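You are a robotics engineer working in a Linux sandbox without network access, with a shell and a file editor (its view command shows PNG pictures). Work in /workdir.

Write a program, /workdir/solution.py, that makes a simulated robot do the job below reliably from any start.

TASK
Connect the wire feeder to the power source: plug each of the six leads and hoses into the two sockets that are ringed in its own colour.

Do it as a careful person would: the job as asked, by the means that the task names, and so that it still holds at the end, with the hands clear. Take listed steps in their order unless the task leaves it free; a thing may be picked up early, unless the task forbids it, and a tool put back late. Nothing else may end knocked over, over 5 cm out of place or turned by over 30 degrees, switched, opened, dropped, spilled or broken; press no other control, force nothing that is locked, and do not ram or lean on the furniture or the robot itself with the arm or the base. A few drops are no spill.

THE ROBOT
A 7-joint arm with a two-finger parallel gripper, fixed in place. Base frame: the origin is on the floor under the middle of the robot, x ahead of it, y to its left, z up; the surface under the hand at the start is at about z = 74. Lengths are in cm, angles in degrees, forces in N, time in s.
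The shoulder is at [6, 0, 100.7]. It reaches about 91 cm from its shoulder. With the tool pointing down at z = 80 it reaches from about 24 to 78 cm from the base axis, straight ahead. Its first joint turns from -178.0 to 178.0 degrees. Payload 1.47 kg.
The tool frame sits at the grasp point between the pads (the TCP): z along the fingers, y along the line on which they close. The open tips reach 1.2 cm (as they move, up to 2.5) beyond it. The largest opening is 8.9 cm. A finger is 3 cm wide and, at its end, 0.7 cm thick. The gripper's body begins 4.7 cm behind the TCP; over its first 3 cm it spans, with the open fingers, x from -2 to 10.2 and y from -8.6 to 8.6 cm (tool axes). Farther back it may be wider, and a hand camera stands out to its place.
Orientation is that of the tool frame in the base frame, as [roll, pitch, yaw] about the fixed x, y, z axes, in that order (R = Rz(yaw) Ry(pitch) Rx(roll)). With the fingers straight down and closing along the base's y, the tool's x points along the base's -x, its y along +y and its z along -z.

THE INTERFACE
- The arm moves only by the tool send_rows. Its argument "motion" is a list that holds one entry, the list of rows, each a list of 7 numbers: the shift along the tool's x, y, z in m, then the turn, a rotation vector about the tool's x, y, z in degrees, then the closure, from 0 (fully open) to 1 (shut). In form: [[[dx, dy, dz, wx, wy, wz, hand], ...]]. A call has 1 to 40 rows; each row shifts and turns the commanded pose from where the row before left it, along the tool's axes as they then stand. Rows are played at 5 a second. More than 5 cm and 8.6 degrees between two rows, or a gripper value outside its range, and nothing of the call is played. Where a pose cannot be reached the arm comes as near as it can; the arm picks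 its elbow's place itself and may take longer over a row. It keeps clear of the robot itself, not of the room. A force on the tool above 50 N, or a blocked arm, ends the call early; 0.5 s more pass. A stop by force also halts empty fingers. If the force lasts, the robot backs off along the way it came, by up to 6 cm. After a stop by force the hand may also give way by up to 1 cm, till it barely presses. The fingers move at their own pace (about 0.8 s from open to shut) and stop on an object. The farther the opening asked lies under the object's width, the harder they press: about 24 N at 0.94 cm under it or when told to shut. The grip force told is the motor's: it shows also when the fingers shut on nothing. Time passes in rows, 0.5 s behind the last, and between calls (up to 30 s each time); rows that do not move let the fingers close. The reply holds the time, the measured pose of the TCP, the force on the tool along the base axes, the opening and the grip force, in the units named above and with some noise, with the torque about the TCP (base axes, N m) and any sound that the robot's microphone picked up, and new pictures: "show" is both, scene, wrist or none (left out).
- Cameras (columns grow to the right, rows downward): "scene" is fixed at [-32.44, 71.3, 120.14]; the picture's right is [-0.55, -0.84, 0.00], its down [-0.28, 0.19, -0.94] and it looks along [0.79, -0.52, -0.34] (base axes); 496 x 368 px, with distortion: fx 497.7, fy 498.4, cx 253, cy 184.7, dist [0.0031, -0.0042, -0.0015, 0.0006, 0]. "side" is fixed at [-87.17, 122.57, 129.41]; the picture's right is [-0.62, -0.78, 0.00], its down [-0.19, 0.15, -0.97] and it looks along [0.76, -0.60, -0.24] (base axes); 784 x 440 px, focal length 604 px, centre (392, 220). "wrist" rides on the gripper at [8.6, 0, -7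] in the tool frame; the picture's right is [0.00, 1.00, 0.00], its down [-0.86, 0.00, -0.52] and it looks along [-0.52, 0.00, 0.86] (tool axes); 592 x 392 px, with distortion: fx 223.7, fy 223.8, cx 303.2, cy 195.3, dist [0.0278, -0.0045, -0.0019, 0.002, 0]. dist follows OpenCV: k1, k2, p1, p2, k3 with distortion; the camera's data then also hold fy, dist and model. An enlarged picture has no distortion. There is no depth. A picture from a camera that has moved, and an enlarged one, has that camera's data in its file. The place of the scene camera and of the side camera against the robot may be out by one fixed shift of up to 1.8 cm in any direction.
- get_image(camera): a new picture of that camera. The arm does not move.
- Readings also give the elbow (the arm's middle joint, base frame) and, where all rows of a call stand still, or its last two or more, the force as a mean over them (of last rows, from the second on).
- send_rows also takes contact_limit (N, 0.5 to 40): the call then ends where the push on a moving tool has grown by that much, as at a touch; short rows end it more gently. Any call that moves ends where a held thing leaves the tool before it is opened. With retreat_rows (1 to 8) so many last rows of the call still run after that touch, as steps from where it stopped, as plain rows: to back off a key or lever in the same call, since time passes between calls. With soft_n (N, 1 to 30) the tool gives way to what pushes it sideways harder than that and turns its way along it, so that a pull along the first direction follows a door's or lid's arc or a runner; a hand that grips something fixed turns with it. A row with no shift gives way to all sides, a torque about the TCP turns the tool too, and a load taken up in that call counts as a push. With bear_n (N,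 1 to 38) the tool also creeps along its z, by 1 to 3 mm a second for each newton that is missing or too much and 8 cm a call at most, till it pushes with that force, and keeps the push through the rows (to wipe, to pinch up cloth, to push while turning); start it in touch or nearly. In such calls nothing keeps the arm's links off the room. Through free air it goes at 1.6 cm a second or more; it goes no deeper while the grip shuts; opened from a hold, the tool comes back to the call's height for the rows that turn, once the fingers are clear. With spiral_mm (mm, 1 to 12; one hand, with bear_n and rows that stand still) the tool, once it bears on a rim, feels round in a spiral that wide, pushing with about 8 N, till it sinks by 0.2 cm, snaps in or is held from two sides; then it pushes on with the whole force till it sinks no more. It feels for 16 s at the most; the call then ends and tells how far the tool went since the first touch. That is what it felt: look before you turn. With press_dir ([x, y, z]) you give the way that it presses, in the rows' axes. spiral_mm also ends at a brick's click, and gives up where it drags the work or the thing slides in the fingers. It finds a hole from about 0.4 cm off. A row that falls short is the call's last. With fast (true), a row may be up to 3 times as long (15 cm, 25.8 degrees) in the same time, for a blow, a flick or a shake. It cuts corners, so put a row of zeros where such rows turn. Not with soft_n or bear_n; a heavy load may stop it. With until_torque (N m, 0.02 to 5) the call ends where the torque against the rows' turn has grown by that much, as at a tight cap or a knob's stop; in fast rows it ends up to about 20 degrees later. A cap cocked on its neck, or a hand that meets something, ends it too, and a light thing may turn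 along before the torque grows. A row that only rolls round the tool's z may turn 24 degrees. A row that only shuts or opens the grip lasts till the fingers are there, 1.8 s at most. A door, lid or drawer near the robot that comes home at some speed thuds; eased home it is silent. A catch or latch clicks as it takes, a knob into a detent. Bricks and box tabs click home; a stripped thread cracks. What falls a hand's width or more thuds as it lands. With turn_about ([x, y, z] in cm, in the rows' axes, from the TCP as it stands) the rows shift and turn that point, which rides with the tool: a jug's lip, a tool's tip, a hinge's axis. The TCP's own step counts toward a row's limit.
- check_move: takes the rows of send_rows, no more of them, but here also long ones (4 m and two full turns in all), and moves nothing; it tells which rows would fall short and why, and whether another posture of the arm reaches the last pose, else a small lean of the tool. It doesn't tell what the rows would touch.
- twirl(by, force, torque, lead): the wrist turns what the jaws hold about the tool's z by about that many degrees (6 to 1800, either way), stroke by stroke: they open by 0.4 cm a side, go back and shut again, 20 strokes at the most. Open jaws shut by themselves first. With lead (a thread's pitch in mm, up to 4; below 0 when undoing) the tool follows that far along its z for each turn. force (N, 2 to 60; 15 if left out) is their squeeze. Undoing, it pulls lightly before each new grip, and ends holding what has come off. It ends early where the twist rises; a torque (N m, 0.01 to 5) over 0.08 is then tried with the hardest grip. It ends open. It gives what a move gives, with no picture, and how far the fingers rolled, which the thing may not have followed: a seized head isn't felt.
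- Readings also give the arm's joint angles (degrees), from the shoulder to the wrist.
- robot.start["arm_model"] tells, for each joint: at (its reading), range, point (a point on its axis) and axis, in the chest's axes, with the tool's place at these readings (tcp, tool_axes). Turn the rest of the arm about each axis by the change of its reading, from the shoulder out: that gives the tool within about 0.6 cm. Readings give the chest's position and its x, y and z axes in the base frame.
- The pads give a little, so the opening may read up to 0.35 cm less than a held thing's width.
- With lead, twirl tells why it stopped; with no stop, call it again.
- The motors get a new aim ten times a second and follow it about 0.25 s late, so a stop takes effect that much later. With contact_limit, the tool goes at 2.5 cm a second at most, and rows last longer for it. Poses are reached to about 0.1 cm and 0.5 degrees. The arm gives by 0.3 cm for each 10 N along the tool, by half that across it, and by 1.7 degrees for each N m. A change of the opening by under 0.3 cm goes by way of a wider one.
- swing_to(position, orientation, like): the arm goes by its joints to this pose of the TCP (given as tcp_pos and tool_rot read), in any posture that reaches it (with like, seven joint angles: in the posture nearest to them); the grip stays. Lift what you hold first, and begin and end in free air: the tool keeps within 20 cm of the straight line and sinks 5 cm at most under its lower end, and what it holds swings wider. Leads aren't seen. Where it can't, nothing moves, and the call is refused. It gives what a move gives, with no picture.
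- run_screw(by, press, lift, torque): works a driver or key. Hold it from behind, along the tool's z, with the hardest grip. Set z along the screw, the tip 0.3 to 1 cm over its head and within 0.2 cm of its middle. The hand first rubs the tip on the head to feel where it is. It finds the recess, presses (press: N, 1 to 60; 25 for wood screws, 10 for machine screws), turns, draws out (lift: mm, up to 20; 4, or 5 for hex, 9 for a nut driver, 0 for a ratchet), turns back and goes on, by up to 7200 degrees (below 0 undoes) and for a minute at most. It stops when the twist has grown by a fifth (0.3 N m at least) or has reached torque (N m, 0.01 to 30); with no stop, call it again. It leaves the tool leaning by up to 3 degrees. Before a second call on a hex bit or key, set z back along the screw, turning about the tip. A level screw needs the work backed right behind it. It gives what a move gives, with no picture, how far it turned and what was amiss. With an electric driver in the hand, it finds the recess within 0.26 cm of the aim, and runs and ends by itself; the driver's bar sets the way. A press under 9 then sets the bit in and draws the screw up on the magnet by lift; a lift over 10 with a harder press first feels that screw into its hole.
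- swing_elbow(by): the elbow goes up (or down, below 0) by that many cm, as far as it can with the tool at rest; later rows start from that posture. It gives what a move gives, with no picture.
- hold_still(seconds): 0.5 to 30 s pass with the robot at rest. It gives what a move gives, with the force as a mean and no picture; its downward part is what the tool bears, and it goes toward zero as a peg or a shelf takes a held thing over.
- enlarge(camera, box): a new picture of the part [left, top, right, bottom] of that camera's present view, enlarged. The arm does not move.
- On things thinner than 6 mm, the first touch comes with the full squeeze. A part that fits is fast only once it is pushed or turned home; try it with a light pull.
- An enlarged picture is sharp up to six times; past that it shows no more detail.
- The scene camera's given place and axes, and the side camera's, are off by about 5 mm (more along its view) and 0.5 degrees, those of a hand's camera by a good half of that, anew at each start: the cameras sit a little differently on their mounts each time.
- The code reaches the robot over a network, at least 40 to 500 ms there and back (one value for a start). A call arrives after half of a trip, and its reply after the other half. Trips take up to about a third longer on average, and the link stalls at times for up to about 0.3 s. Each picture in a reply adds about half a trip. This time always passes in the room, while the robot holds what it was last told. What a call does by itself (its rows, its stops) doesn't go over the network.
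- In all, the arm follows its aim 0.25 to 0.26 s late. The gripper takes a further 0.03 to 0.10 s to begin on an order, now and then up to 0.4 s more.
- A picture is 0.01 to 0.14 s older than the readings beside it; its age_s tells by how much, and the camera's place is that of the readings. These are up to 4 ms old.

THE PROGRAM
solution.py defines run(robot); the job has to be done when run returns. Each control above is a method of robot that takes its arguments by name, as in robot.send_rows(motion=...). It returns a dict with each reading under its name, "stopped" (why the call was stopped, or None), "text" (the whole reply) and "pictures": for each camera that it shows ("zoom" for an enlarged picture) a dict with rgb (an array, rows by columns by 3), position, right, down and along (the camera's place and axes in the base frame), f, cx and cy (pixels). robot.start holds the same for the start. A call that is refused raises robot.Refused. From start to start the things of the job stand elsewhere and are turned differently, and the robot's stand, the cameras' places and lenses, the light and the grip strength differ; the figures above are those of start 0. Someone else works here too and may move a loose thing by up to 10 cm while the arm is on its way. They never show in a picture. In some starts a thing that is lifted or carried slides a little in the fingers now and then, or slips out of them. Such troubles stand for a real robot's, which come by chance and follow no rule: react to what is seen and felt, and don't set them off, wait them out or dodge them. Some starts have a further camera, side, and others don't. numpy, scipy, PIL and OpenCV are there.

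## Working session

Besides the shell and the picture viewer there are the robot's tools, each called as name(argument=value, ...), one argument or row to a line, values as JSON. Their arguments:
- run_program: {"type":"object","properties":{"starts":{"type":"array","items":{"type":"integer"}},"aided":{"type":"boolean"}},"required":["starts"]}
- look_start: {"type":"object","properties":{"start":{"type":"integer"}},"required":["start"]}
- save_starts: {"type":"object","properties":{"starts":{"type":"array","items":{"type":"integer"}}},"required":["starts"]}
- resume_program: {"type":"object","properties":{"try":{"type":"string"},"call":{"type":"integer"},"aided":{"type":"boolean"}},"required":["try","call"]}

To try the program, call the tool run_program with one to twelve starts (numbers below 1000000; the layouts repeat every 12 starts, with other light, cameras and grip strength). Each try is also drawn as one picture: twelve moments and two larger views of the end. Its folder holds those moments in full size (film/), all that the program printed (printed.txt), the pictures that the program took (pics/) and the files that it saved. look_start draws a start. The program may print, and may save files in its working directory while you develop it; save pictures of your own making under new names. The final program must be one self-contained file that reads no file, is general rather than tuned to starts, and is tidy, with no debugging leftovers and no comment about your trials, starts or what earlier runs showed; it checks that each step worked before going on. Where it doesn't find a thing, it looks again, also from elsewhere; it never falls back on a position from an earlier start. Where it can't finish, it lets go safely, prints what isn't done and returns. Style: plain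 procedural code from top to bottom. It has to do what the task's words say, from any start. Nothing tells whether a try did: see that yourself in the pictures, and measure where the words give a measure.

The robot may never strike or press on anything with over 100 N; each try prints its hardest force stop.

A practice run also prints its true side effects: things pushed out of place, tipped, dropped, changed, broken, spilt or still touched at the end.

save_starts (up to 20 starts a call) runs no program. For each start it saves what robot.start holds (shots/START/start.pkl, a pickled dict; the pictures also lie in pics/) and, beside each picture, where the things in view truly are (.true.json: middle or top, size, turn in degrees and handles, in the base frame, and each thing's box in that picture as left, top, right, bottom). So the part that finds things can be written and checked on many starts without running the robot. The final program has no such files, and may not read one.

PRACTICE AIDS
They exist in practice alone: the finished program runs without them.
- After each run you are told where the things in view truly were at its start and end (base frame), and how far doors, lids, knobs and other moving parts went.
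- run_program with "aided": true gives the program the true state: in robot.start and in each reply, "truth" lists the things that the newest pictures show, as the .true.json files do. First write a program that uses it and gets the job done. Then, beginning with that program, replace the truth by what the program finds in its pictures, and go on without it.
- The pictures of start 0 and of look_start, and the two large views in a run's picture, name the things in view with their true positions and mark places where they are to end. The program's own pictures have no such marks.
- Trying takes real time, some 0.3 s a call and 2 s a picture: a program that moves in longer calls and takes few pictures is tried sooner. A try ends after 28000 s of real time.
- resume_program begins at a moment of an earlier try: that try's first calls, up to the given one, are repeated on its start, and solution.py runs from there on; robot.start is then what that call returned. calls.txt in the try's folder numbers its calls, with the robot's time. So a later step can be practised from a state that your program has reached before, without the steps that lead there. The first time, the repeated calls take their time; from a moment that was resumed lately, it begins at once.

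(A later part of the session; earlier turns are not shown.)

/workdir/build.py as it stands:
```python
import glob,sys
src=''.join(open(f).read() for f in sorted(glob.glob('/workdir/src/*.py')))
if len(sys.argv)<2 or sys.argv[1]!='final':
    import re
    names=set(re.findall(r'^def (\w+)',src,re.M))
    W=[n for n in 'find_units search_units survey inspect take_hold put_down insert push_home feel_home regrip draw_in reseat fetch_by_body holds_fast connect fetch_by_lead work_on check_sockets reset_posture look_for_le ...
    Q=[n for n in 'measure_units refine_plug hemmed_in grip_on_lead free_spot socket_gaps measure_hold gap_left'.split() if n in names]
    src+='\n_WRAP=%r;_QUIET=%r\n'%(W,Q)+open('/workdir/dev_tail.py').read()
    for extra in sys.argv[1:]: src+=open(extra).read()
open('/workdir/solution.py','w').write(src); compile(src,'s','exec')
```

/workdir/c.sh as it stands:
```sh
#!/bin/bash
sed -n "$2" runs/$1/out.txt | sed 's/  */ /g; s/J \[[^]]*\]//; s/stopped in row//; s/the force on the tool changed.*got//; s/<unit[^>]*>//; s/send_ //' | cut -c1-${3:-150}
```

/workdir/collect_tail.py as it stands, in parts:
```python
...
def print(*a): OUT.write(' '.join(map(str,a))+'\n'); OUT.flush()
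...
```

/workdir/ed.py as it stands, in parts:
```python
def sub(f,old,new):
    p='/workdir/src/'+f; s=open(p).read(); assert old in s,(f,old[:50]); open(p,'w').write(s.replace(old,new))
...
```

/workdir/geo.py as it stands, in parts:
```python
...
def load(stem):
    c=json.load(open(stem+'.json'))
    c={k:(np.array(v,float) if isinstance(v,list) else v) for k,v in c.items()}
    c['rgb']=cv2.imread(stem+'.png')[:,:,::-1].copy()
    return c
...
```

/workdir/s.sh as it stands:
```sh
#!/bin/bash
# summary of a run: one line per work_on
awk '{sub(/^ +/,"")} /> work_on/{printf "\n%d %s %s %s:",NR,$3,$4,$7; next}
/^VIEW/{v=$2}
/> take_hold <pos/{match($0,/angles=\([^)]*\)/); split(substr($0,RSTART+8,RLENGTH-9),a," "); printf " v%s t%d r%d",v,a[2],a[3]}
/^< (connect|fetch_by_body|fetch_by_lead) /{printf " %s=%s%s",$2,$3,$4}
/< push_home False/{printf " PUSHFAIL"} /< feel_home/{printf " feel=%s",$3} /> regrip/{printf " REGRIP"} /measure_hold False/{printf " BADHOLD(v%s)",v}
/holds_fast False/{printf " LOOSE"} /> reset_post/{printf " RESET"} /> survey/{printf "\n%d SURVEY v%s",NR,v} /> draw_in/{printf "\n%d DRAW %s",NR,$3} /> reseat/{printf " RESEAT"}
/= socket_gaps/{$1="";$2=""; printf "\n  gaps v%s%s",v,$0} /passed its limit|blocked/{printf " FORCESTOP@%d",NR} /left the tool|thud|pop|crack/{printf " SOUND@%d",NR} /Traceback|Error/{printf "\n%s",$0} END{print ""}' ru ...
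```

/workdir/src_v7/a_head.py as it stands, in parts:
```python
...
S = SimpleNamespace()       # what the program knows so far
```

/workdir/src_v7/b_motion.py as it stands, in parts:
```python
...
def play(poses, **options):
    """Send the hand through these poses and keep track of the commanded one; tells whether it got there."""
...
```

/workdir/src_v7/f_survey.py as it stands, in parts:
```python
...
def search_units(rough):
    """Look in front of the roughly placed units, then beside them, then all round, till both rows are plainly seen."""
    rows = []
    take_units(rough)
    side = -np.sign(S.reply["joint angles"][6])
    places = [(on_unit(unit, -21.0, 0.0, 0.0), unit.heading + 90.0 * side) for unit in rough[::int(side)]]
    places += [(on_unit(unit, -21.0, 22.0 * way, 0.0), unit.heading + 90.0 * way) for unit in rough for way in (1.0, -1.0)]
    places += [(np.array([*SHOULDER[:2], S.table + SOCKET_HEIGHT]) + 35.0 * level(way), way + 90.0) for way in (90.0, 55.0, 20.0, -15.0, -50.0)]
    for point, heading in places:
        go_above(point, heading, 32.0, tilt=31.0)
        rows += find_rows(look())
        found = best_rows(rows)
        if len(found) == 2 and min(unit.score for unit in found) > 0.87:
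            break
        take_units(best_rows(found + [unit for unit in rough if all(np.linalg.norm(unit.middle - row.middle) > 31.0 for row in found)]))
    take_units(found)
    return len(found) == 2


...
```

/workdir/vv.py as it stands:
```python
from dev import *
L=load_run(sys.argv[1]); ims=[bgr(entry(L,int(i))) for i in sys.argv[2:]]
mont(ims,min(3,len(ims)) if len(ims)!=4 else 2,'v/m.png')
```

run_program(
  starts=[189,201,213,225,237,181,183,185,191,186],
  aided=false,
)

```text
start 189: the program ran to its end; ended at 726 s after 247 calls; force stops 0; side effects: none; picture: runs/026_start189/film.png
truly, at the start (base frame, cm): black weld lead middle [39.4, -18.1, 74.4]; black plug middle [39.5, 15.2, 74.9], turned 0.0 degrees; black plug middle [39.4, -51.4, 74.9], turned 0.0 degrees; green gas hose middle [43.3, -5.3, 74.4]; green plug middle [44.4, 27.9, 74.9], turned -4.0 degrees; green plug middle [42.5, -38.5, 74.9], turned -2.0 degrees; blue water hose middle [50.8, -24.4, 74.5]; blue plug middle [60.5, -28.9, 74.9], turned 172.0 degrees; blue plug middle [46.5, -50.9, 74.9], turned 1.0 degrees; red water hose middle [57.9, -2.3, 74.7]; red plug middle [51.4, 30.0, 74.9], turned 4.0 degrees; red plug middle [60.6, -34.5, 74.9], turned -13.0 degrees; yellow motor lead middle [49.3, -19.8, 74.6]; yellow plug middle [44.3, -25.1, 75.2], turned -161.0 degrees; yellow plug middle [52.1, -45.4, 74.9], turned -2.0 degrees; purple sensor lead middle [57.0, -6.5, 74.4]
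truly, at the end (base frame, cm): black weld lead middle [49.5, 0.7, 76.9]; black plug middle [59.5, 21.8, 78.8], turned -77.0 degrees; black plug middle [66.3, -20.7, 78.8], turned 90.0 degrees; green gas hose middle [47.5, 0.1, 76.0]; green plug middle [60.5, 16.9, 78.8], turned -77.0 degrees; green plug middle [66.1, -15.7, 78.8], turned 91.0 degrees; blue water hose middle [53.2, -14.8, 77.3]; blue plug middle [61.6, 11.9, 78.9], turned -76.0 degrees; blue plug middle [66.6, -35.8, 78.7], turned 93.0 degrees; red water hose middle [54.9, -8.1, 76.1]; red plug middle [62.8, 7.2, 78.7], turned -80.0 degrees; red plug middle [66.4, -25.8, 78.8], turned 86.0 degrees; yellow motor lead middle [53.5, -19.6, 76.6]; yellow plug middle [66.7, -40.7, 78.8], turned 91.0 degrees; yellow plug middle [63.8, 2.2, 78.8], turned 105.0 degrees; purple sensor lead middle [58.0, -9.8, 75.4]
real 770 s, clock 726, setbacks ['pur:fetch_by_body']

start 201: the program ran to its end; ended at 708 s after 265 calls; force stops 0; side effects: none; picture: runs/026_start201/film.png
truly, at the start (base frame, cm): black weld lead middle [39.4, -18.1, 74.4]; black plug middle [39.5, 15.2, 74.9], turned 0.0 degrees; black plug middle [39.4, -51.4, 74.9], turned 0.0 degrees; green gas hose middle [43.3, -5.3, 74.4]; green plug middle [44.4, 27.9, 74.9], turned -4.0 degrees; green plug middle [42.5, -38.5, 74.9], turned -2.0 degrees; blue water hose middle [50.8, -24.4, 74.5]; blue plug middle [60.5, -28.9, 74.9], turned 172.0 degrees; blue plug middle [46.5, -50.9, 74.9], turned 1.0 degrees; red water hose middle [57.9, -2.3, 74.7]; red plug middle [51.4, 30.0, 74.9], turned 4.0 degrees; red plug middle [60.6, -34.5, 74.9], turned -13.0 degrees; yellow motor lead middle [49.3, -19.8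, 74.6]; yellow plug middle [44.3, -25.1, 75.2], turned -161.0 degrees; yellow plug middle [52.1, -45.4, 74.9], turned -2.0 degrees; purple sensor lead middle [57.0, -6.5, 74.4]
truly, at the end (base frame, cm): black weld lead middle [48.9, -0.4, 76.4]; black plug middle [59.5, 21.7, 78.8], turned -77.0 degrees; black plug middle [66.3, -20.7, 78.8], turned 90.0 degrees; green gas hose middle [47.7, -1.2, 75.8]; green plug middle [60.5, 16.9, 78.7], turned -77.0 degrees; green plug middle [66.1, -15.8, 78.8], turned 91.0 degrees; blue water hose middle [53.4, -14.4, 76.7]; blue plug middle [61.6, 12.0, 78.9], turned -77.0 degrees; blue plug middle [66.6, -35.7, 78.7], turned 93.0 degrees; red water hose middle [55.6, -13.3, 75.8]; red plug middle [62.8, 7.1, 78.7], turned -78.0 degrees; red plug middle [66.4, -25.8, 78.9], turned 92.0 degrees; yellow motor lead middle [53.7, -21.9, 76.1]; yellow plug middle [66.7, -40.7, 78.8], turned -172.0 degrees; yellow plug middle [63.8, 2.2, 78.8], turned 105.0 degrees; purple sensor lead middle [56.3, -10.5, 75.6]
real 769 s, clock 708, setbacks ['pur:fetch_by_body', 'red:fetch_by_body']

start 213: the program ran to its end; ended at 716 s after 252 calls; force stops 0; side effects: none; picture: runs/026_start213/film.png
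truly, at the start (base frame, cm): black weld lead middle [39.4, -18.1, 74.4]; black plug middle [39.5, 15.2, 74.9], turned 0.0 degrees; black plug middle [39.4, -51.4, 74.9], turned 0.0 degrees; green gas hose middle [43.3, -5.3, 74.4]; green plug middle [44.5, 27.9, 74.9], turned -4.0 degrees; green plug middle [42.5, -38.6, 74.9], turned -2.0 degrees; blue water hose middle [50.8, -24.4, 74.5]; blue plug middle [60.5, -29.0, 74.9], turned 172.0 degrees; blue plug middle [46.5, -50.9, 74.9], turned 1.0 degrees; red water hose middle [57.9, -2.3, 74.7]; red plug middle [51.4, 30.0, 74.9], turned 4.0 degrees; red plug middle [60.5, -34.5, 74.9], turned -13.0 degrees; yellow motor lead middle [49.3, -19.8, 74.6]; yellow plug middle [44.3, -25.1, 75.2], turned -161.0 degrees; yellow plug middle [52.1, -45.4, 74.9], turned -2.0 degrees; purple sensor lead middle [57.0, -6.5, 74.4]
truly, at the end (base frame, cm): black weld lead middle [49.4, 0.7, 76.9]; black plug middle [59.5, 21.7, 78.8], turned -77.0 degrees; black plug middle [66.3, -20.7, 78.8], turned 90.0 degrees; green gas hose middle [47.5, -0.3, 75.9]; green plug middle [60.5, 16.9, 78.7], turned -77.0 degrees; green plug middle [66.1, -15.7, 78.8], turned 91.0 degrees; blue water hose middle [53.3, -14.7, 77.4]; blue plug middle [61.6, 11.9, 78.9], turned -76.0 degrees; blue plug middle [66.6, -35.8, 78.7], turned 93.0 degrees; red water hose middle [55.9, -8.1, 75.9]; red plug middle [62.8, 7.1, 78.7], turned -79.0 degrees; red plug middle [66.4, -25.8, 78.8], turned 100.0 degrees; yellow motor lead middle [53.7, -19.9, 76.7]; yellow plug middle [66.7, -40.8, 78.8], turned 91.0 degrees; yellow plug middle [63.8, 2.1, 78.8], turned 106.0 degrees; purple sensor lead middle [57.6, -10.0, 75.6]
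real 784 s, clock 716, setbacks ['pur:fetch_by_body']

start 225: the program ran to its end; ended at 698 s after 256 calls; force stops 0; side effects: none; picture: runs/026_start225/film.png
truly, at the start (base frame, cm): black weld lead middle [39.4, -18.1, 74.4]; black plug middle [39.5, 15.2, 74.9], turned 0.0 degrees; black plug middle [39.4, -51.4, 74.9], turned 0.0 degrees; green gas hose middle [43.3, -5.3, 74.4]; green plug middle [44.4, 27.9, 74.9], turned -4.0 degrees; green plug middle [42.5, -38.5, 74.9], turned -2.0 degrees; blue water hose middle [50.8, -24.4, 74.5]; blue plug middle [60.5, -28.9, 74.9], turned 172.0 degrees; blue plug middle [46.5, -50.9, 74.9], turned 1.0 degrees; red water hose middle [57.9, -2.3, 74.7]; red plug middle [51.4, 30.0, 74.9], turned 4.0 degrees; red plug middle [60.6, -34.5, 74.9], turned -13.0 degrees; yellow motor lead middle [49.3, -19.8, 74.6]; yellow plug middle [44.3, -25.1, 75.2], turned -161.0 degrees; yellow plug middle [52.1, -45.4, 74.9], turned -2.0 degrees; purple sensor lead middle [57.0, -6.5, 74.4]
truly, at the end (base frame, cm): black weld lead middle [49.4, 0.7, 76.9]; black plug middle [59.4, 21.8, 78.8], turned -77.0 degrees; black plug middle [66.3, -20.7, 78.8], turned 90.0 degrees; green gas hose middle [47.6, 0.1, 76.0]; green plug middle [60.5, 16.9, 78.7], turned -77.0 degrees; green plug middle [66.1, -15.7, 78.8], turned 90.0 degrees; blue water hose middle [53.1, -14.7, 77.0]; blue plug middle [61.6, 11.9, 78.9], turned -76.0 degrees; blue plug middle [66.6, -35.7, 78.8], turned 92.0 degrees; red water hose middle [52.5, -10.9, 76.2]; red plug middle [62.8, 7.2, 78.7], turned -80.0 degrees; red plug middle [66.4, -25.8, 78.8], turned 90.0 degrees; yellow motor lead middle [53.6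, -19.2, 76.7]; yellow plug middle [66.7, -40.7, 78.7], turned 91.0 degrees; yellow plug middle [63.8, 2.2, 78.7], turned 105.0 degrees; purple sensor lead middle [57.3, -10.6, 75.6]
real 783 s, clock 698, setbacks ['pur:fetch_by_body']

start 237: the program ran to its end; ended at 711 s after 248 calls; force stops 0; side effects: none; picture: runs/026_start237/film.png
truly, at the start (base frame, cm): black weld lead middle [39.4, -18.1, 74.4]; black plug middle [39.5, 15.2, 74.9], turned 0.0 degrees; black plug middle [39.4, -51.4, 74.9], turned 0.0 degrees; green gas hose middle [43.3, -5.3, 74.4]; green plug middle [44.4, 27.9, 74.9], turned -4.0 degrees; green plug middle [42.5, -38.5, 74.9], turned -2.0 degrees; blue water hose middle [50.8, -24.4, 74.5]; blue plug middle [60.5, -28.9, 74.9], turned 172.0 degrees; blue plug middle [46.5, -50.9, 74.9], turned 1.0 degrees; red water hose middle [57.9, -2.3, 74.7]; red plug middle [51.4, 30.0, 74.9], turned 4.0 degrees; red plug middle [60.6, -34.5, 74.9], turned -13.0 degrees; yellow motor lead middle [49.3, -19.8, 74.6]; yellow plug middle [44.3, -25.1, 75.2], turned -161.0 degrees; yellow plug middle [52.1, -45.4, 74.9], turned -2.0 degrees; purple sensor lead middle [57.0, -6.5, 74.4]
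truly, at the end (base frame, cm): black weld lead middle [49.6, 0.8, 76.8]; black plug middle [59.5, 21.8, 78.8], turned -77.0 degrees; black plug middle [66.3, -20.7, 78.8], turned 90.0 degrees; green gas hose middle [47.6, 0.0, 75.9]; green plug middle [60.5, 16.9, 78.7], turned -77.0 degrees; green plug middle [66.1, -15.7, 78.8], turned 90.0 degrees; blue water hose middle [53.4, -14.9, 77.3]; blue plug middle [61.6, 11.9, 78.9], turned -76.0 degrees; blue plug middle [66.6, -35.7, 78.7], turned 93.0 degrees; red water hose middle [52.2, -7.9, 76.0]; red plug middle [62.8, 7.2, 78.7], turned -79.0 degrees; red plug middle [66.4, -25.8, 78.8], turned 127.0 degrees; yellow motor lead middle [53.6, -19.5, 76.7]; yellow plug middle [66.7, -40.7, 78.7], turned 91.0 degrees; yellow plug middle [63.8, 2.2, 78.7], turned 106.0 degrees; purple sensor lead middle [56.9, -10.1, 76.1]
real 764 s, clock 710, setbacks ['pur:fetch_by_body']

start 181: the program ran to its end; ended at 868 s after 314 calls; force stops 0; side effects: none; picture: runs/026_start181/film.png
truly, at the start (base frame, cm): black weld lead middle [41.2, 20.7, 74.8]; black plug middle [22.5, 48.2, 75.0], turned 35.0 degrees; black plug middle [62.9, -4.3, 74.9], turned 48.0 degrees; green gas hose middle [25.7, 45.9, 77.5]; green plug middle [2.8, 48.5, 74.9], turned 54.0 degrees; green plug middle [29.7, 68.8, 83.7], turned -166.0 degrees; blue water hose middle [42.1, 23.4, 74.4]; blue plug middle [17.6, 45.8, 74.9], turned 48.0 degrees; blue plug middle [66.5, 0.8, 74.9], turned 47.0 degrees; red water hose middle [35.6, 35.9, 74.4]; red plug middle [12.1, 59.4, 74.9], turned 48.0 degrees; red plug middle [58.8, 12.1, 74.9], turned 45.0 degrees; yellow motor lead middle [49.0, 29.7,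 74.4]; yellow plug middle [23.9, 51.3, 74.9], turned 49.0 degrees; yellow plug middle [74.1, 8.2, 74.9], turned 49.0 degrees; purple sensor lead middle [38.9, 43.3, 74.4]
truly, at the end (base frame, cm): black weld lead middle [34.0, 37.1, 76.6]; black plug middle [26.0, 63.0, 78.8], turned -44.0 degrees; black plug middle [57.1, 32.8, 78.8], turned 138.0 degrees; green gas hose middle [31.2, 38.4, 76.9]; green plug middle [29.5, 59.4, 78.8], turned 135.0 degrees; green plug middle [53.4, 36.1, 78.8], turned -42.0 degrees; blue water hose middle [41.7, 32.2, 76.7]; blue plug middle [33.1, 55.8, 78.7], turned -43.0 degrees; blue plug middle [68.1, 22.8, 78.8], turned 137.0 degrees; red water hose middle [39.2, 30.0, 76.5]; red plug middle [36.6, 52.4, 78.8], turned -45.0 degrees; red plug middle [60.8, 29.4, 78.8], turned 138.0 degrees; yellow motor lead middle [47.1, 24.2, 75.7]; yellow plug middle [40.1, 48.8, 78.7], turned -44.0 degrees; yellow plug middle [71.8, 19.3, 78.7], turned 138.0 degrees; purple sensor lead middle [41.8, 29.8, 76.2]
real 900 s, clock 868, setbacks ['gre:fetch_by_body', 'pur:fetch_by_body', 'gre:fetch_by_lead', 'gre:connect', 'gre:fetch_by_body', 'gre:fetch_by_lead']

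start 183: the program ran to its end; ended at 810 s after 313 calls; force stops 0; side effects: none; picture: runs/026_start183/film.png
truly, at the start (base frame, cm): black weld lead middle [38.2, 6.9, 74.4]; black plug middle [38.8, 40.2, 74.9], turned -1.0 degrees; black plug middle [37.8, -26.4, 74.9], turned -1.0 degrees; green gas hose middle [43.1, 13.3, 74.4]; green plug middle [44.2, 46.5, 74.9], turned -2.0 degrees; green plug middle [41.9, -19.8, 74.9], turned -2.0 degrees; blue water hose middle [46.5, -4.0, 74.4]; blue plug middle [47.1, 29.2, 74.9], turned -1.0 degrees; blue plug middle [46.0, -37.2, 74.9], turned -1.0 degrees; red water hose middle [61.9, 22.6, 74.4]; red plug middle [65.8, 55.5, 74.9], turned -14.0 degrees; red plug middle [59.0, -10.5, 74.9], turned -6.0 degrees; yellow motor lead middle [52.6, 9.1, 74.4]; yellow plug middle [53.0, 42.2, 74.9], turned -1.0 degrees; yellow plug middle [52.2, -24.0, 74.9], turned -1.0 degrees; purple sensor lead middle [57.4, 10.0, 74.4]
truly, at the end (base frame, cm): black weld lead middle [47.6, 14.6, 76.7]; black plug middle [59.5, 37.6, 78.8], turned -90.0 degrees; black plug middle [62.0, -7.1, 78.8], turned 95.0 degrees; green gas hose middle [45.3, 15.8, 76.0]; green plug middle [59.4, 32.6, 78.8], turned -91.0 degrees; green plug middle [61.4, -2.2, 78.8], turned 95.0 degrees; blue water hose middle [50.3, 2.7, 76.2]; blue plug middle [59.3, 27.6, 78.8], turned -89.0 degrees; blue plug middle [63.3, -22.0, 78.8], turned 94.0 degrees; red water hose middle [47.4, 3.3, 75.9]; red plug middle [59.2, 22.6, 78.8], turned -92.0 degrees; red plug middle [62.3, -12.2, 78.8], turned 96.0 degrees; yellow motor lead middle [51.3, -2.4, 76.1]; yellow plug middle [59.1, 17.6, 78.8], turned -90.0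 degrees; yellow plug middle [63.7, -27.1, 78.8], turned 94.0 degrees; purple sensor lead middle [49.4, 1.3, 76.1]
real 835 s, clock 810, setbacks ['red:fetch_by_body', 'pur:fetch_by_body', 'red:fetch_by_body', 'yel:fetch_by_lead']

start 185: the program ran to its end; ended at 983 s after 327 calls; force stops 0; side effects: none; picture: runs/026_start185/film.png
truly, at the start (base frame, cm): black weld lead middle [36.6, -1.4, 74.4]; black plug middle [36.6, 31.9, 74.9], turned 0.0 degrees; black plug middle [36.8, -34.7, 74.9], turned 0.0 degrees; green gas hose middle [41.8, 10.8, 74.4]; green plug middle [40.6, 44.0, 74.9], turned 2.0 degrees; green plug middle [43.0, -22.3, 74.9], turned 2.0 degrees; blue water hose middle [58.2, -10.7, 74.5]; blue plug middle [59.1, 22.3, 74.9], turned -8.0 degrees; blue plug middle [58.5, -43.8, 74.9], turned -1.0 degrees; red water hose middle [48.4, 7.4, 74.4]; red plug middle [48.6, 40.6, 74.9], turned 0.0 degrees; red plug middle [48.2, -25.7, 74.9], turned 0.0 degrees; yellow motor lead middle [51.5, -1.1, 74.4]; yellow plug middle [51.8, 32.0, 74.9], turned -1.0 degrees; yellow plug middle [51.1, -34.2, 74.9], turned -1.0 degrees; purple sensor lead middle [59.8, 7.4, 74.4]
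truly, at the end (base frame, cm): black weld lead middle [47.6, 12.9, 76.6]; black plug middle [64.3, 33.5, 78.7], turned -89.0 degrees; black plug middle [58.6, -9.3, 78.8], turned 89.0 degrees; green gas hose middle [46.1, 11.6, 75.8]; green plug middle [64.3, 28.5, 78.8], turned -89.0 degrees; green plug middle [58.6, -4.3, 78.8], turned 89.0 degrees; blue water hose middle [49.9, 0.4, 76.0]; blue plug middle [64.4, 23.5, 78.8], turned -88.0 degrees; blue plug middle [58.1, -24.3, 78.8], turned 88.0 degrees; red water hose middle [46.0, 4.2, 75.8]; red plug middle [64.5, 18.5, 78.8], turned -89.0 degrees; red plug middle [58.3, -14.3, 78.8], turned 88.0 degrees; yellow motor lead middle [48.2, -6.3, 75.8]; yellow plug middle [64.5, 13.5, 78.8], turned -89.0 degrees; yellow plug middle [57.9, -29.3, 78.8], turned 89.0 degrees; purple sensor lead middle [53.3, 1.3, 75.7]
real 837 s, clock 982, setbacks ['pur:fetch_by_body', 'pur:fetch_by_body', 'red:fetch_by_lead', 'gre:fetch_by_lead', 'blu:fetch_by_body', 'bla:inspect']

start 191: the program ran to its end; ended at 754 s after 297 calls; force stops 0; side effects: none; picture: runs/026_start191/film.png
truly, at the start (base frame, cm): black weld lead middle [37.0, 22.9, 74.4]; black plug middle [13.3, 46.4, 74.9], turned 47.0 degrees; black plug middle [60.3, -0.9, 74.9], turned 44.0 degrees; green gas hose middle [25.7, 38.0, 74.4]; green plug middle [1.2, 60.4, 74.9], turned 47.0 degrees; green plug middle [49.7, 15.0, 74.9], turned 47.0 degrees; blue water hose middle [42.3, 26.5, 74.8]; blue plug middle [13.8, 43.0, 75.0], turned 156.0 degrees; blue plug middle [66.7, 4.4, 74.9], turned 143.0 degrees; red water hose middle [34.2, 34.0, 74.5]; red plug middle [12.7, 58.5, 74.9], turned 29.0 degrees; red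 plug middle [57.7, 11.1, 74.9], turned 40.0 degrees; yellow motor lead middle [42.7, 38.1, 74.4]; yellow plug middle [19.9, 62.1, 74.9], turned 44.0 degrees; yellow plug middle [65.5, 14.1, 74.9], turned 44.0 degrees; purple sensor lead middle [37.3, 50.8, 74.4]
truly, at the end (base frame, cm): black weld lead middle [31.9, 45.5, 76.8]; black plug middle [24.2, 69.0, 78.8], turned -48.0 degrees; black plug middle [58.2, 42.1, 78.8], turned 135.0 degrees; green gas hose middle [30.6, 43.7, 76.6]; green plug middle [27.4, 65.2, 78.7], turned -48.0 degrees; green plug middle [54.7, 45.6, 78.8], turned 135.0 degrees; blue water hose middle [43.1, 38.2, 76.6]; blue plug middle [30.8, 61.4, 78.8], turned -117.0 degrees; blue plug middle [68.8, 31.5, 78.8], turned 135.0 degrees; red water hose middle [36.0, 41.2, 76.1]; red plug middle [34.1, 57.7, 78.8], turned -49.0 degrees; red plug middle [61.7, 38.6, 78.8], turned 134.0 degrees; yellow motor lead middle [45.8, 31.5, 75.6]; yellow plug middle [37.4, 53.9, 78.8], turned -48.0 degrees; yellow plug middle [72.3, 27.9, 78.7], turned 134.0 degrees; purple sensor lead middle [40.2, 35.1, 75.4]
real 869 s, clock 754, setbacks ['pur:fetch_by_body', 'blu:fetch_by_lead', 'blu:fetch_by_lead']

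start 186: the program ran to its end; ended at 754 s after 289 calls; force stops 0; side effects: none; picture: runs/026_start186/film.png
truly, at the start (base frame, cm): black weld lead middle [40.1, -19.1, 74.4]; black plug middle [37.7, 14.1, 74.9], turned 4.0 degrees; black plug middle [42.5, -52.3, 74.9], turned 4.0 degrees; green gas hose middle [45.5, -3.9, 74.7]; green plug middle [42.6, 28.1, 74.9], turned 0.0 degrees; green plug middle [62.6, -28.8, 74.9], turned 62.0 degrees; blue water hose middle [46.0, -27.4, 74.4]; blue plug middle [44.7, 5.8, 74.9], turned 6.0 degrees; blue plug middle [46.5, -60.6, 74.9], turned 1.0 degrees; red water hose middle [50.1, -8.9, 74.4]; red plug middle [49.9, 24.3, 74.9], turned 0.0 degrees; red plug middle [50.3, -42.1, 74.9], turned 0.0 degrees; yellow motor lead middle [57.3, -23.5, 74.5]; yellow plug middle [47.4, 6.3, 74.9], turned 41.0 degrees; yellow plug middle [57.3, -56.2, 74.9], turned -2.0 degrees; purple sensor lead middle [58.2, -11.4, 74.4]
truly, at the end (base frame, cm): black weld lead middle [50.1, -4.9, 76.7]; black plug middle [63.0, 16.8, 78.8], turned -86.0 degrees; black plug middle [65.2, -27.1, 78.8], turned 77.0 degrees; green gas hose middle [49.8, -8.4, 76.1]; green plug middle [63.3, 11.7, 78.8], turned -85.0 degrees; green plug middle [66.2, -22.3, 78.8], turned 78.0 degrees; blue water hose middle [50.2, -17.1, 76.7]; blue plug middle [63.6, 6.7, 78.8], turned -86.0 degrees; blue plug middle [61.8, -41.7, 78.7], turned 77.0 degrees; red water hose middle [48.4, -12.9, 75.9]; red plug middle [63.9, 1.8, 78.8], turned -87.0 degrees; red plug middle [64.0, -32.0, 78.8], turned 77.0 degrees; yellow motor lead middle [49.1, -24.7, 75.6]; yellow plug middle [64.1, -3.2, 78.7], turned -86.0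 degrees; yellow plug middle [60.7, -46.6, 78.8], turned 78.0 degrees; purple sensor lead middle [52.0, -14.5, 76.1]
real 793 s, clock 754, setbacks ['pur:fetch_by_body', 'yel:fetch_by_body', 'yel:fetch_by_lead']
```

```bash
cd /workdir && rm -rf src_v7 && cp -r src src_v7 && for s in 181 185 191 201; do echo == $s; ./s.sh 026_start$s; done; grep -h "socket_gaps" runs/026_*/out.txt | tr ' ' '\n' | grep : | cut -d: -f2 | sort -n | uniq -c; grep -l "Not done" runs/02[56]_*/printed.txt
```

```text
== 181
 RESET 
38 green [29.67,69.23,83.7] s0.89: RESET connect=noroom v9 t40 r-19 SOUND@63 fetch_by_body=missed 
67 purple [63.48,21.23,74.9] s0.93: connect=noroom v11 t0 r6 fetch_by_body=moved 
96 green [29.78,68.57,83.7] s1.00: connect=noroom v14 t40 r0 fetch_by_lead=moved yel pur red pur red yel bla bla 
417 blue [18.48,46.49,74.9] s0.73: RESET v40 t20 r0 OK blu 
494 green [0.73,46.52,74.9] s0.73: v46 t20 r0 connect=missed 
514 green [1.06,44.08,74.14] s0.86: v48 t0 r0 fetch_by_body=missed 
535 green [10.98,51.02,74.9] s0.79: v50 t20 r0 PUSHFAIL feel=True OK 
582 green [0.76,43.6,73.99] s0.54: v55 t0 r0 fetch_by_lead=moved gre 
  gaps v60  blu:0.10 gre:0.10 bla:-0.00 pur:0.10 yel:0.10 red:0.10 
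  gaps v62  red:0.10 bla:0.10 gre:0.10 yel:0.10 blu:0.10 pur:0.10 
== 185
 RESET RESET 
42 purple [56.54,-25.49,74.88] s0.99: RESET connect=noroom v9 t0 r25 fetch_by_body=moved 
75 purple [62.54,40.52,74.88] s0.92: connect=noroom v11 t0 r19 fetch_by_body=moved pur 
140 red [48.29,-25.73,74.88] s0.89: connect=noroom fetch_by_body=noroom v17 t0 r0 fetch_by_lead=moved red blu yel gre 
319 green [43.05,-22.36,74.88] s0.93: connect=noroom fetch_by_body=noroom v32 t0 r0 fetch_by_lead=moved 
354 purple [45.01,-25.26,74.88] s0.99: RESET v34 t20 r0 OK 
394 blue [57.57,-33.74,74.88] s0.92: connect=noroom v37 t30 r-19 fetch_by_body=moved 
423 blue [47.95,-26.28,74.88] s1.00: RESET v39 t20 r0 OK yel 
500 green [40.58,-18.42,74.88] s0.99: RESET v45 t20 r0 OK red bla 
613 black [36.72,-34.74,74.88] s1.00: 
621 SURVEY v54 bla 
  gaps v63  blu:0.10 gre:0.10 bla:-0.00 pur:0.10 yel:0.10 red:0.10 RESET 
  gaps v65  red:0.05 bla:0.05 gre:0.10 yel:0.05 blu:0.05 pur:0.05 
== 191
 RESET RESET 
42 yellow [19.81,62.0,74.91] s0.84: RESET v9 t20 r0 OK 
82 purple [59.94,26.16,74.91] s0.85: v12 t20 r0 PUSHFAIL feel=True OK red yel 
201 purple [14.56,75.25,74.91] s0.90: connect=noroom v22 t10 r12 fetch_by_body=moved pur red 
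302 green [49.4,15.18,74.91] s1.00: RESET v30 t20 r0 OK 
343 blue [14.08,42.86,74.91] s0.70: RESET connect=noroom fetch_by_body=noroom v34 t0 r0 fetch_by_lead=moved blu 
419 blue [20.43,47.18,74.91] s0.95: connect=noroom fetch_by_body=noroom v40 t0 r0 fetch_by_lead=moved 
454 blue [18.78,41.93,74.91] s1.00: v42 t20 r0 PUSHFAIL feel=True OK bla bla gre 
  gaps v55  blu:0.10 gre:0.10 bla:-0.00 pur:0.05 yel:0.05 red:0.10 
  gaps v57  red:0.05 bla:0.10 gre:0.05 yel:0.10 blu:0.05 pur:0.10 
== 201
 RESET 
38 purple [56.93,26.8,74.91] s0.77: RESET connect=noroom v9 t30 r0 fetch_by_body=moved gre pur red yel gre bla bla blu 
365 red [60.62,-37.78,74.91] s0.96: connect=noroom v35 t0 r0 fetch_by_body=moved pur red yel blu 
  gaps v49  blu:0.10 gre:0.15 bla:0.05 pur:0.10 yel:0.10 red:0.10 
  gaps v51  red:0.05 bla:-0.00 gre:0.10 yel:0.05 blu:0.05 pur:0.05 
     14 -0.00
     41 0.05
     61 0.10
      4 0.15
```

```bash
cd /workdir && python3 vv.py 026_start181 9 45 46 47 48 55; ./c.sh 026_start181 '50,66p;494,534p' 150 | grep -v "plugs \|VIEW\|show"
```

```text
 = refine_plug <green [29.78,68.57,83.7] h105 p0 s0.58>
 < inspect (<green [29.78,68.57,83.7] h105 p0 s1.00> view8)
 > connect <green [29.78,68.57,83.7] h105 p0 s1.00> view8
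 = hemmed_in False
 < connect no room
 > fetch_by_body <green [29.78,68.57,83.7] h105 p0 s1.00> view8
 = hemmed_in False
 = free_spot [12.78,52.57,74.01]
 > take_hold <position=[29.46,66.42,86.14] angles=(104.56 40.00 -19.20) opening=2.25 depth=0.25> (1.40 2.90)
 .c25 t75 7 [28.49,66.18,88.99] [105.0,40.0,-19.0] F [0.3,-0.3,-0.1] w 2.27  
 .c26 t77 8 contact [29.46,66.55,86.27] [105.0,40.0,-19.0] F [0.4,0.5,0.1] w 2.27  
 .c27 t78 1 [29.49,66.57,86.46] [105.0,40.0,-19.0] F [-0.9,-1.5,2.6] w 1.56  
 < take_hold True
 .c28 t80 5 contact [28.95,66.45,87.1] [105.0,40.0,-19.0] F [-0.2,0.6,0.5] w 0.01  STOP  3: the held thing left the tool; the commanded pose is now th
 .c29 t81 1 [28.97,66.43,87.07] [105.0,40.0,-19.0] F [0.0,-0.6,0.7] w 2.88  
 .c30 t83 3 contact [28.32,65.7,89.55] [105.0,40.0,-19.0] F [0.7,-0.6,0.6] w 2.88  
 < fetch_by_body missed
> work_on <green [0.73,46.52,74.9] h168 p0 s0.73>
 > inspect <green [0.73,46.52,74.9] h168 p0 s0.73>
 .c233 t648 18 [10.92,52.56,91.83] [168.0,25.0,-0.0] F [0.4,0.3,0.7] w 2.92  
 .c235 t651 5 [6.86,43.19,85.44] [168.0,20.0,-0.0] F [0.2,0.8,-0.8] w 2.92  
 = refine_plug <green [1.06,44.08,74.14] h174 p0 s0.49>
 < inspect (<green [1.06,44.08,74.14] h174 p0 s0.86> view45)
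 > connect <green [1.06,44.08,74.14] h174 p0 s0.86> view45
 = hemmed_in False
 > take_hold <position=[2.05,43.98,76.88] angles=(174.18 20.00 0.00) opening=2.25 depth=0.08> (1.60 2.05)
 .c237 t653 3 [2.12,44.01,79.82] [174.0,20.0,0.0] F [-0.5,0.9,-1.0] w 2.20  
 .c238 t655 8 contact [1.95,43.98,76.88] [174.0,20.0,0.0] F [0.4,-1.0,2.6] w 2.20  
 .c239 t656 1 [1.96,43.98,76.9] [174.0,20.0,0.0] F [-0.3,0.1,1.7] w 0.00  
 .c240 t658 1 [1.96,43.97,76.86] [174.0,20.0,0.0] F [-0.1,-1.7,1.6] w 2.58  
 .c241 t662 6 contact [2.05,43.94,85.98] [174.0,20.0,-0.0] F [-0.3,-0.2,-0.4] w 2.62  
 < take_hold False
 < connect missed
> work_on <green [1.06,44.08,74.14] h174 p0 s0.86>
 > inspect <green [1.06,44.08,74.14] h174 p0 s0.86>
 .c242 t668 5 contact [10.71,51.16,91.08] [174.0,25.0,0.0] F [-0.5,-1.2,-0.2] w 2.62  
 .c244 t675 4 contact [6.81,43.56,84.58] [174.0,20.0,-0.0] F [0.2,-0.4,0.2] w 2.62  
 = refine_plug <green [0.76,43.6,73.99] h171 p0 s0.50>
 < inspect (<green [0.76,43.6,73.99] h171 p0 s0.79> view47)
 > fetch_by_body <green [0.76,43.6,73.99] h171 p0 s0.79> view47
 = hemmed_in False
 = free_spot [7.76,56.1,74.01]
 > take_hold <position=[0.76,43.6,76.51] angles=(171.24 0.00 0.00) opening=2.25 depth=-0.07> (1.40 2.90)
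 .c246 t680 4 contact [0.7,43.48,79.54] [171.0,-0.0,-0.0] F [0.3,0.3,-0.7] w 2.29  
 .c247 t682 8 contact [0.71,43.64,76.57] [171.0,-0.0,0.0] F [-0.1,0.2,-0.5] w 2.29  
 .c248 t684 1 [0.7,43.64,76.6] [171.0,-0.0,0.0] F [-0.1,-0.4,0.5] w 0.00  
 .c249 t685 1 [0.71,43.64,76.59] [171.0,-0.0,0.0] F [-0.3,1.0,-0.4] w 2.61  
 .c250 t689 6 contact [0.84,43.55,85.95] [171.0,-0.0,0.0] F [0.6,-0.4,0.6] w 2.61  
 < take_hold False
 < fetch_by_body missed
```

View /workdir/v/m.png

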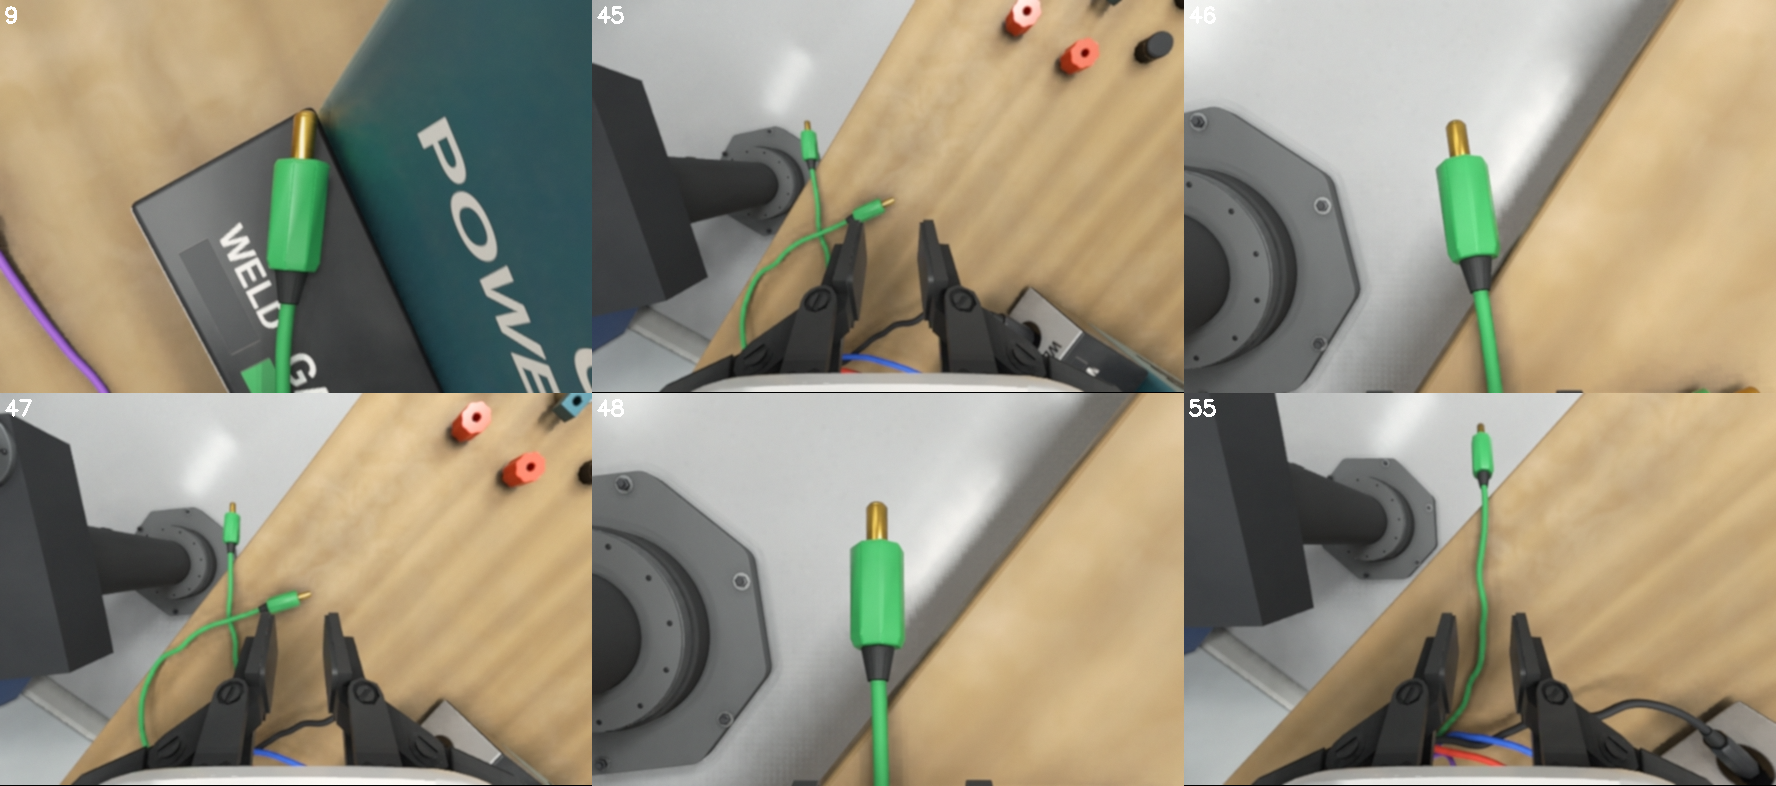

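```bash
cd /workdir && python3 build.py final && python3 - <<'E'
import ast,re,collections,glob,pickle,numpy as np
src=open('solution.py').read(); t=ast.parse(src)
loads=collections.Counter(n.id for n in ast.walk(t) if isinstance(n,ast.Name) and isinstance(n.ctx,ast.Load))
for n in t.body:
    if isinstance(n,ast.FunctionDef):
        if not loads[n.name]: print('unused def',n.name)
        used={m.id for m in ast.walk(n) if isinstance(m,ast.Name) and isinstance(m.ctx,ast.Load)}
        for a in n.args.args:
            if a.arg not in used: print('unused arg',n.name,a.arg)
        for m in ast.walk(n):
            if isinstance(m,ast.Name) and isinstance(m.ctx,ast.Store) and m.id not in used and m.id!='_': print('unused local',n.name,m.id)
    elif isinstance(n,ast.Assign):
        for m in ast.walk(n):
            if isinstance(m,ast.Name) and isinstance(m.ctx,ast.Store) and not loads[m.id]: print('unused const',m.id)
st={n.attr for n in ast.walk(t) if isinstance(n,ast.Attribute) and isinstance(n.ctx,ast.Store)}
ld={n.attr for n in ast.walk(t) if isinstance(n,ast.Attribute) and isinstance(n.ctx,ast.Load)}
print('attrs stored, never read',st-ld)
print('lines',src.count('\n'),'longest',max(map(len,src.split('\n'))),'over 140:',sum(len(l)>140 for l in src.split('\n')))
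print([l for l in src.split('\n') if re.search(r'open\(|print\(|truth|debug|pickle|trial|start',l)])
C=[];Z=[]
for f in sorted(glob.glob('shots/*/start.pkl')):
    s=pickle.load(open(f,'rb')); C.append(s['chest position']); Z.append(s['tcp_pos'])
print(len(C),np.min(C,0),np.max(C,0),np.min(Z,0),np.max(Z,0))
E
```

```text
unused def run
attrs stored, never read set()
lines 1462 longest 149 over 140: 13
['    """Rows of sockets in the pictures of the start; the hand\'s camera is the better judge of their distance."""', '    S.robot, S.reply, S.closure, S.wary = robot, robot.start, closure_for(1.0), False', '        print("Not done: the two rows of sockets were not found, so no lead is plugged in.")', '                print(f"Not done: the {colour} lead is not fully plugged into the {name} unit.")']
32 [-2.0000e-02 -2.0000e-02  1.0067e+02] [2.0000e-02 2.0000e-02 1.0071e+02] [  4.5  -35.19  98.88] [ 45.77  47.1  108.89]
```

```bash
cd /workdir && python3 - <<'E'
from ed import *
sub('f_survey.py','''    side = -np.sign(S.reply["joint angles"][6])
''','''    side = 1 if S.reply["joint angles"][6] < 0.0 else -1
''')
sub('f_survey.py','rough[::int(side)]','rough[::side]')
E
cat tail_scramble.py
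```

```text
# ======== practice only: scramble some plugs before the job
_connect_all=connect_all
_DONE=[False]
def _scramble():
    rng=np.random.default_rng(int(abs(S.robot.start['tcp_pos'][0])*1000+abs(S.robot.start['tcp_pos'][1])*77777))
    moved=0
    for _ in range(9):
        if moved>=4 or not S.plugs: break
        found=inspect(S.plugs[rng.integers(len(S.plugs))])
        if found is None: continue
        plug,wide=found
        grip=None if hemmed_in(plug) else upright_grip(plug,NARROW_GRIP,15.0)
        if grip is None: continue
        partner=other_end(plug)
        place=None
        for _ in range(300):
            unit=S.units[rng.integers(2)]
            kind=rng.random()
            depth=rng.uniform(1.5,3.5) if kind<0.1 else rng.uniform(-6,-2) if kind<0.35 else rng.uniform(-21,-6)
            point=on_unit(unit,depth,rng.uniform(-15,15) if depth>0 else rng.uniform(-22,22),0.0)
            point[2]=floor_under(point[None])[0]+BODY_RADIUS+1.3
            target=SimpleNamespace(colour=plug.colour,middle=point,axis=level(rng.uniform(0,360)))
            if np.linalg.norm(point-plug.middle)>36 or partner is not None and np.linalg.norm(point-partner.middle)>62: continue
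            if room_from_units(point+np.linspace(-4,4,5)[:,None]*target.axis).min()<1.2: continue
            place=upright_grip(target,3.2,20.0)
            if place is not None and abs(place.angles[1]-grip.angles[1])<=30: break
            place=None
        if place is None or not take_hold(grip,(1.4,2.9)): continue
        rise(grip.lift)
        high=S.position+5.0*UP
        if holding() and travel(high,hand_angles(S.axes)) and travel(place.position+max(3.0,(S.table+14-place.position[2]))*place.lift,place.angles,step=2.5):
            move((place.position,place.angles),step=1.0,contact_limit=4.0)
        let_go(place.lift,3.2); moved+=1
        _say('SCRAMBLED',target)
        plug.middle=target.middle-1.3*UP; plug.axis=target.axis
    S.plugs=[]; S.setbacks=[]; S.misses=[]; S.wary=False
    _say('SCRAMBLE DONE'); print('scrambled',moved,'until',S.reply['clock'])
    survey(-16.0)
def connect_all():
    if not _DONE[0]:
        _DONE[0]=True; _scramble()
    _connect_all()
```

```bash
cd /workdir
python3 build.py tail_scramble.py
```

```text
(no output)
```

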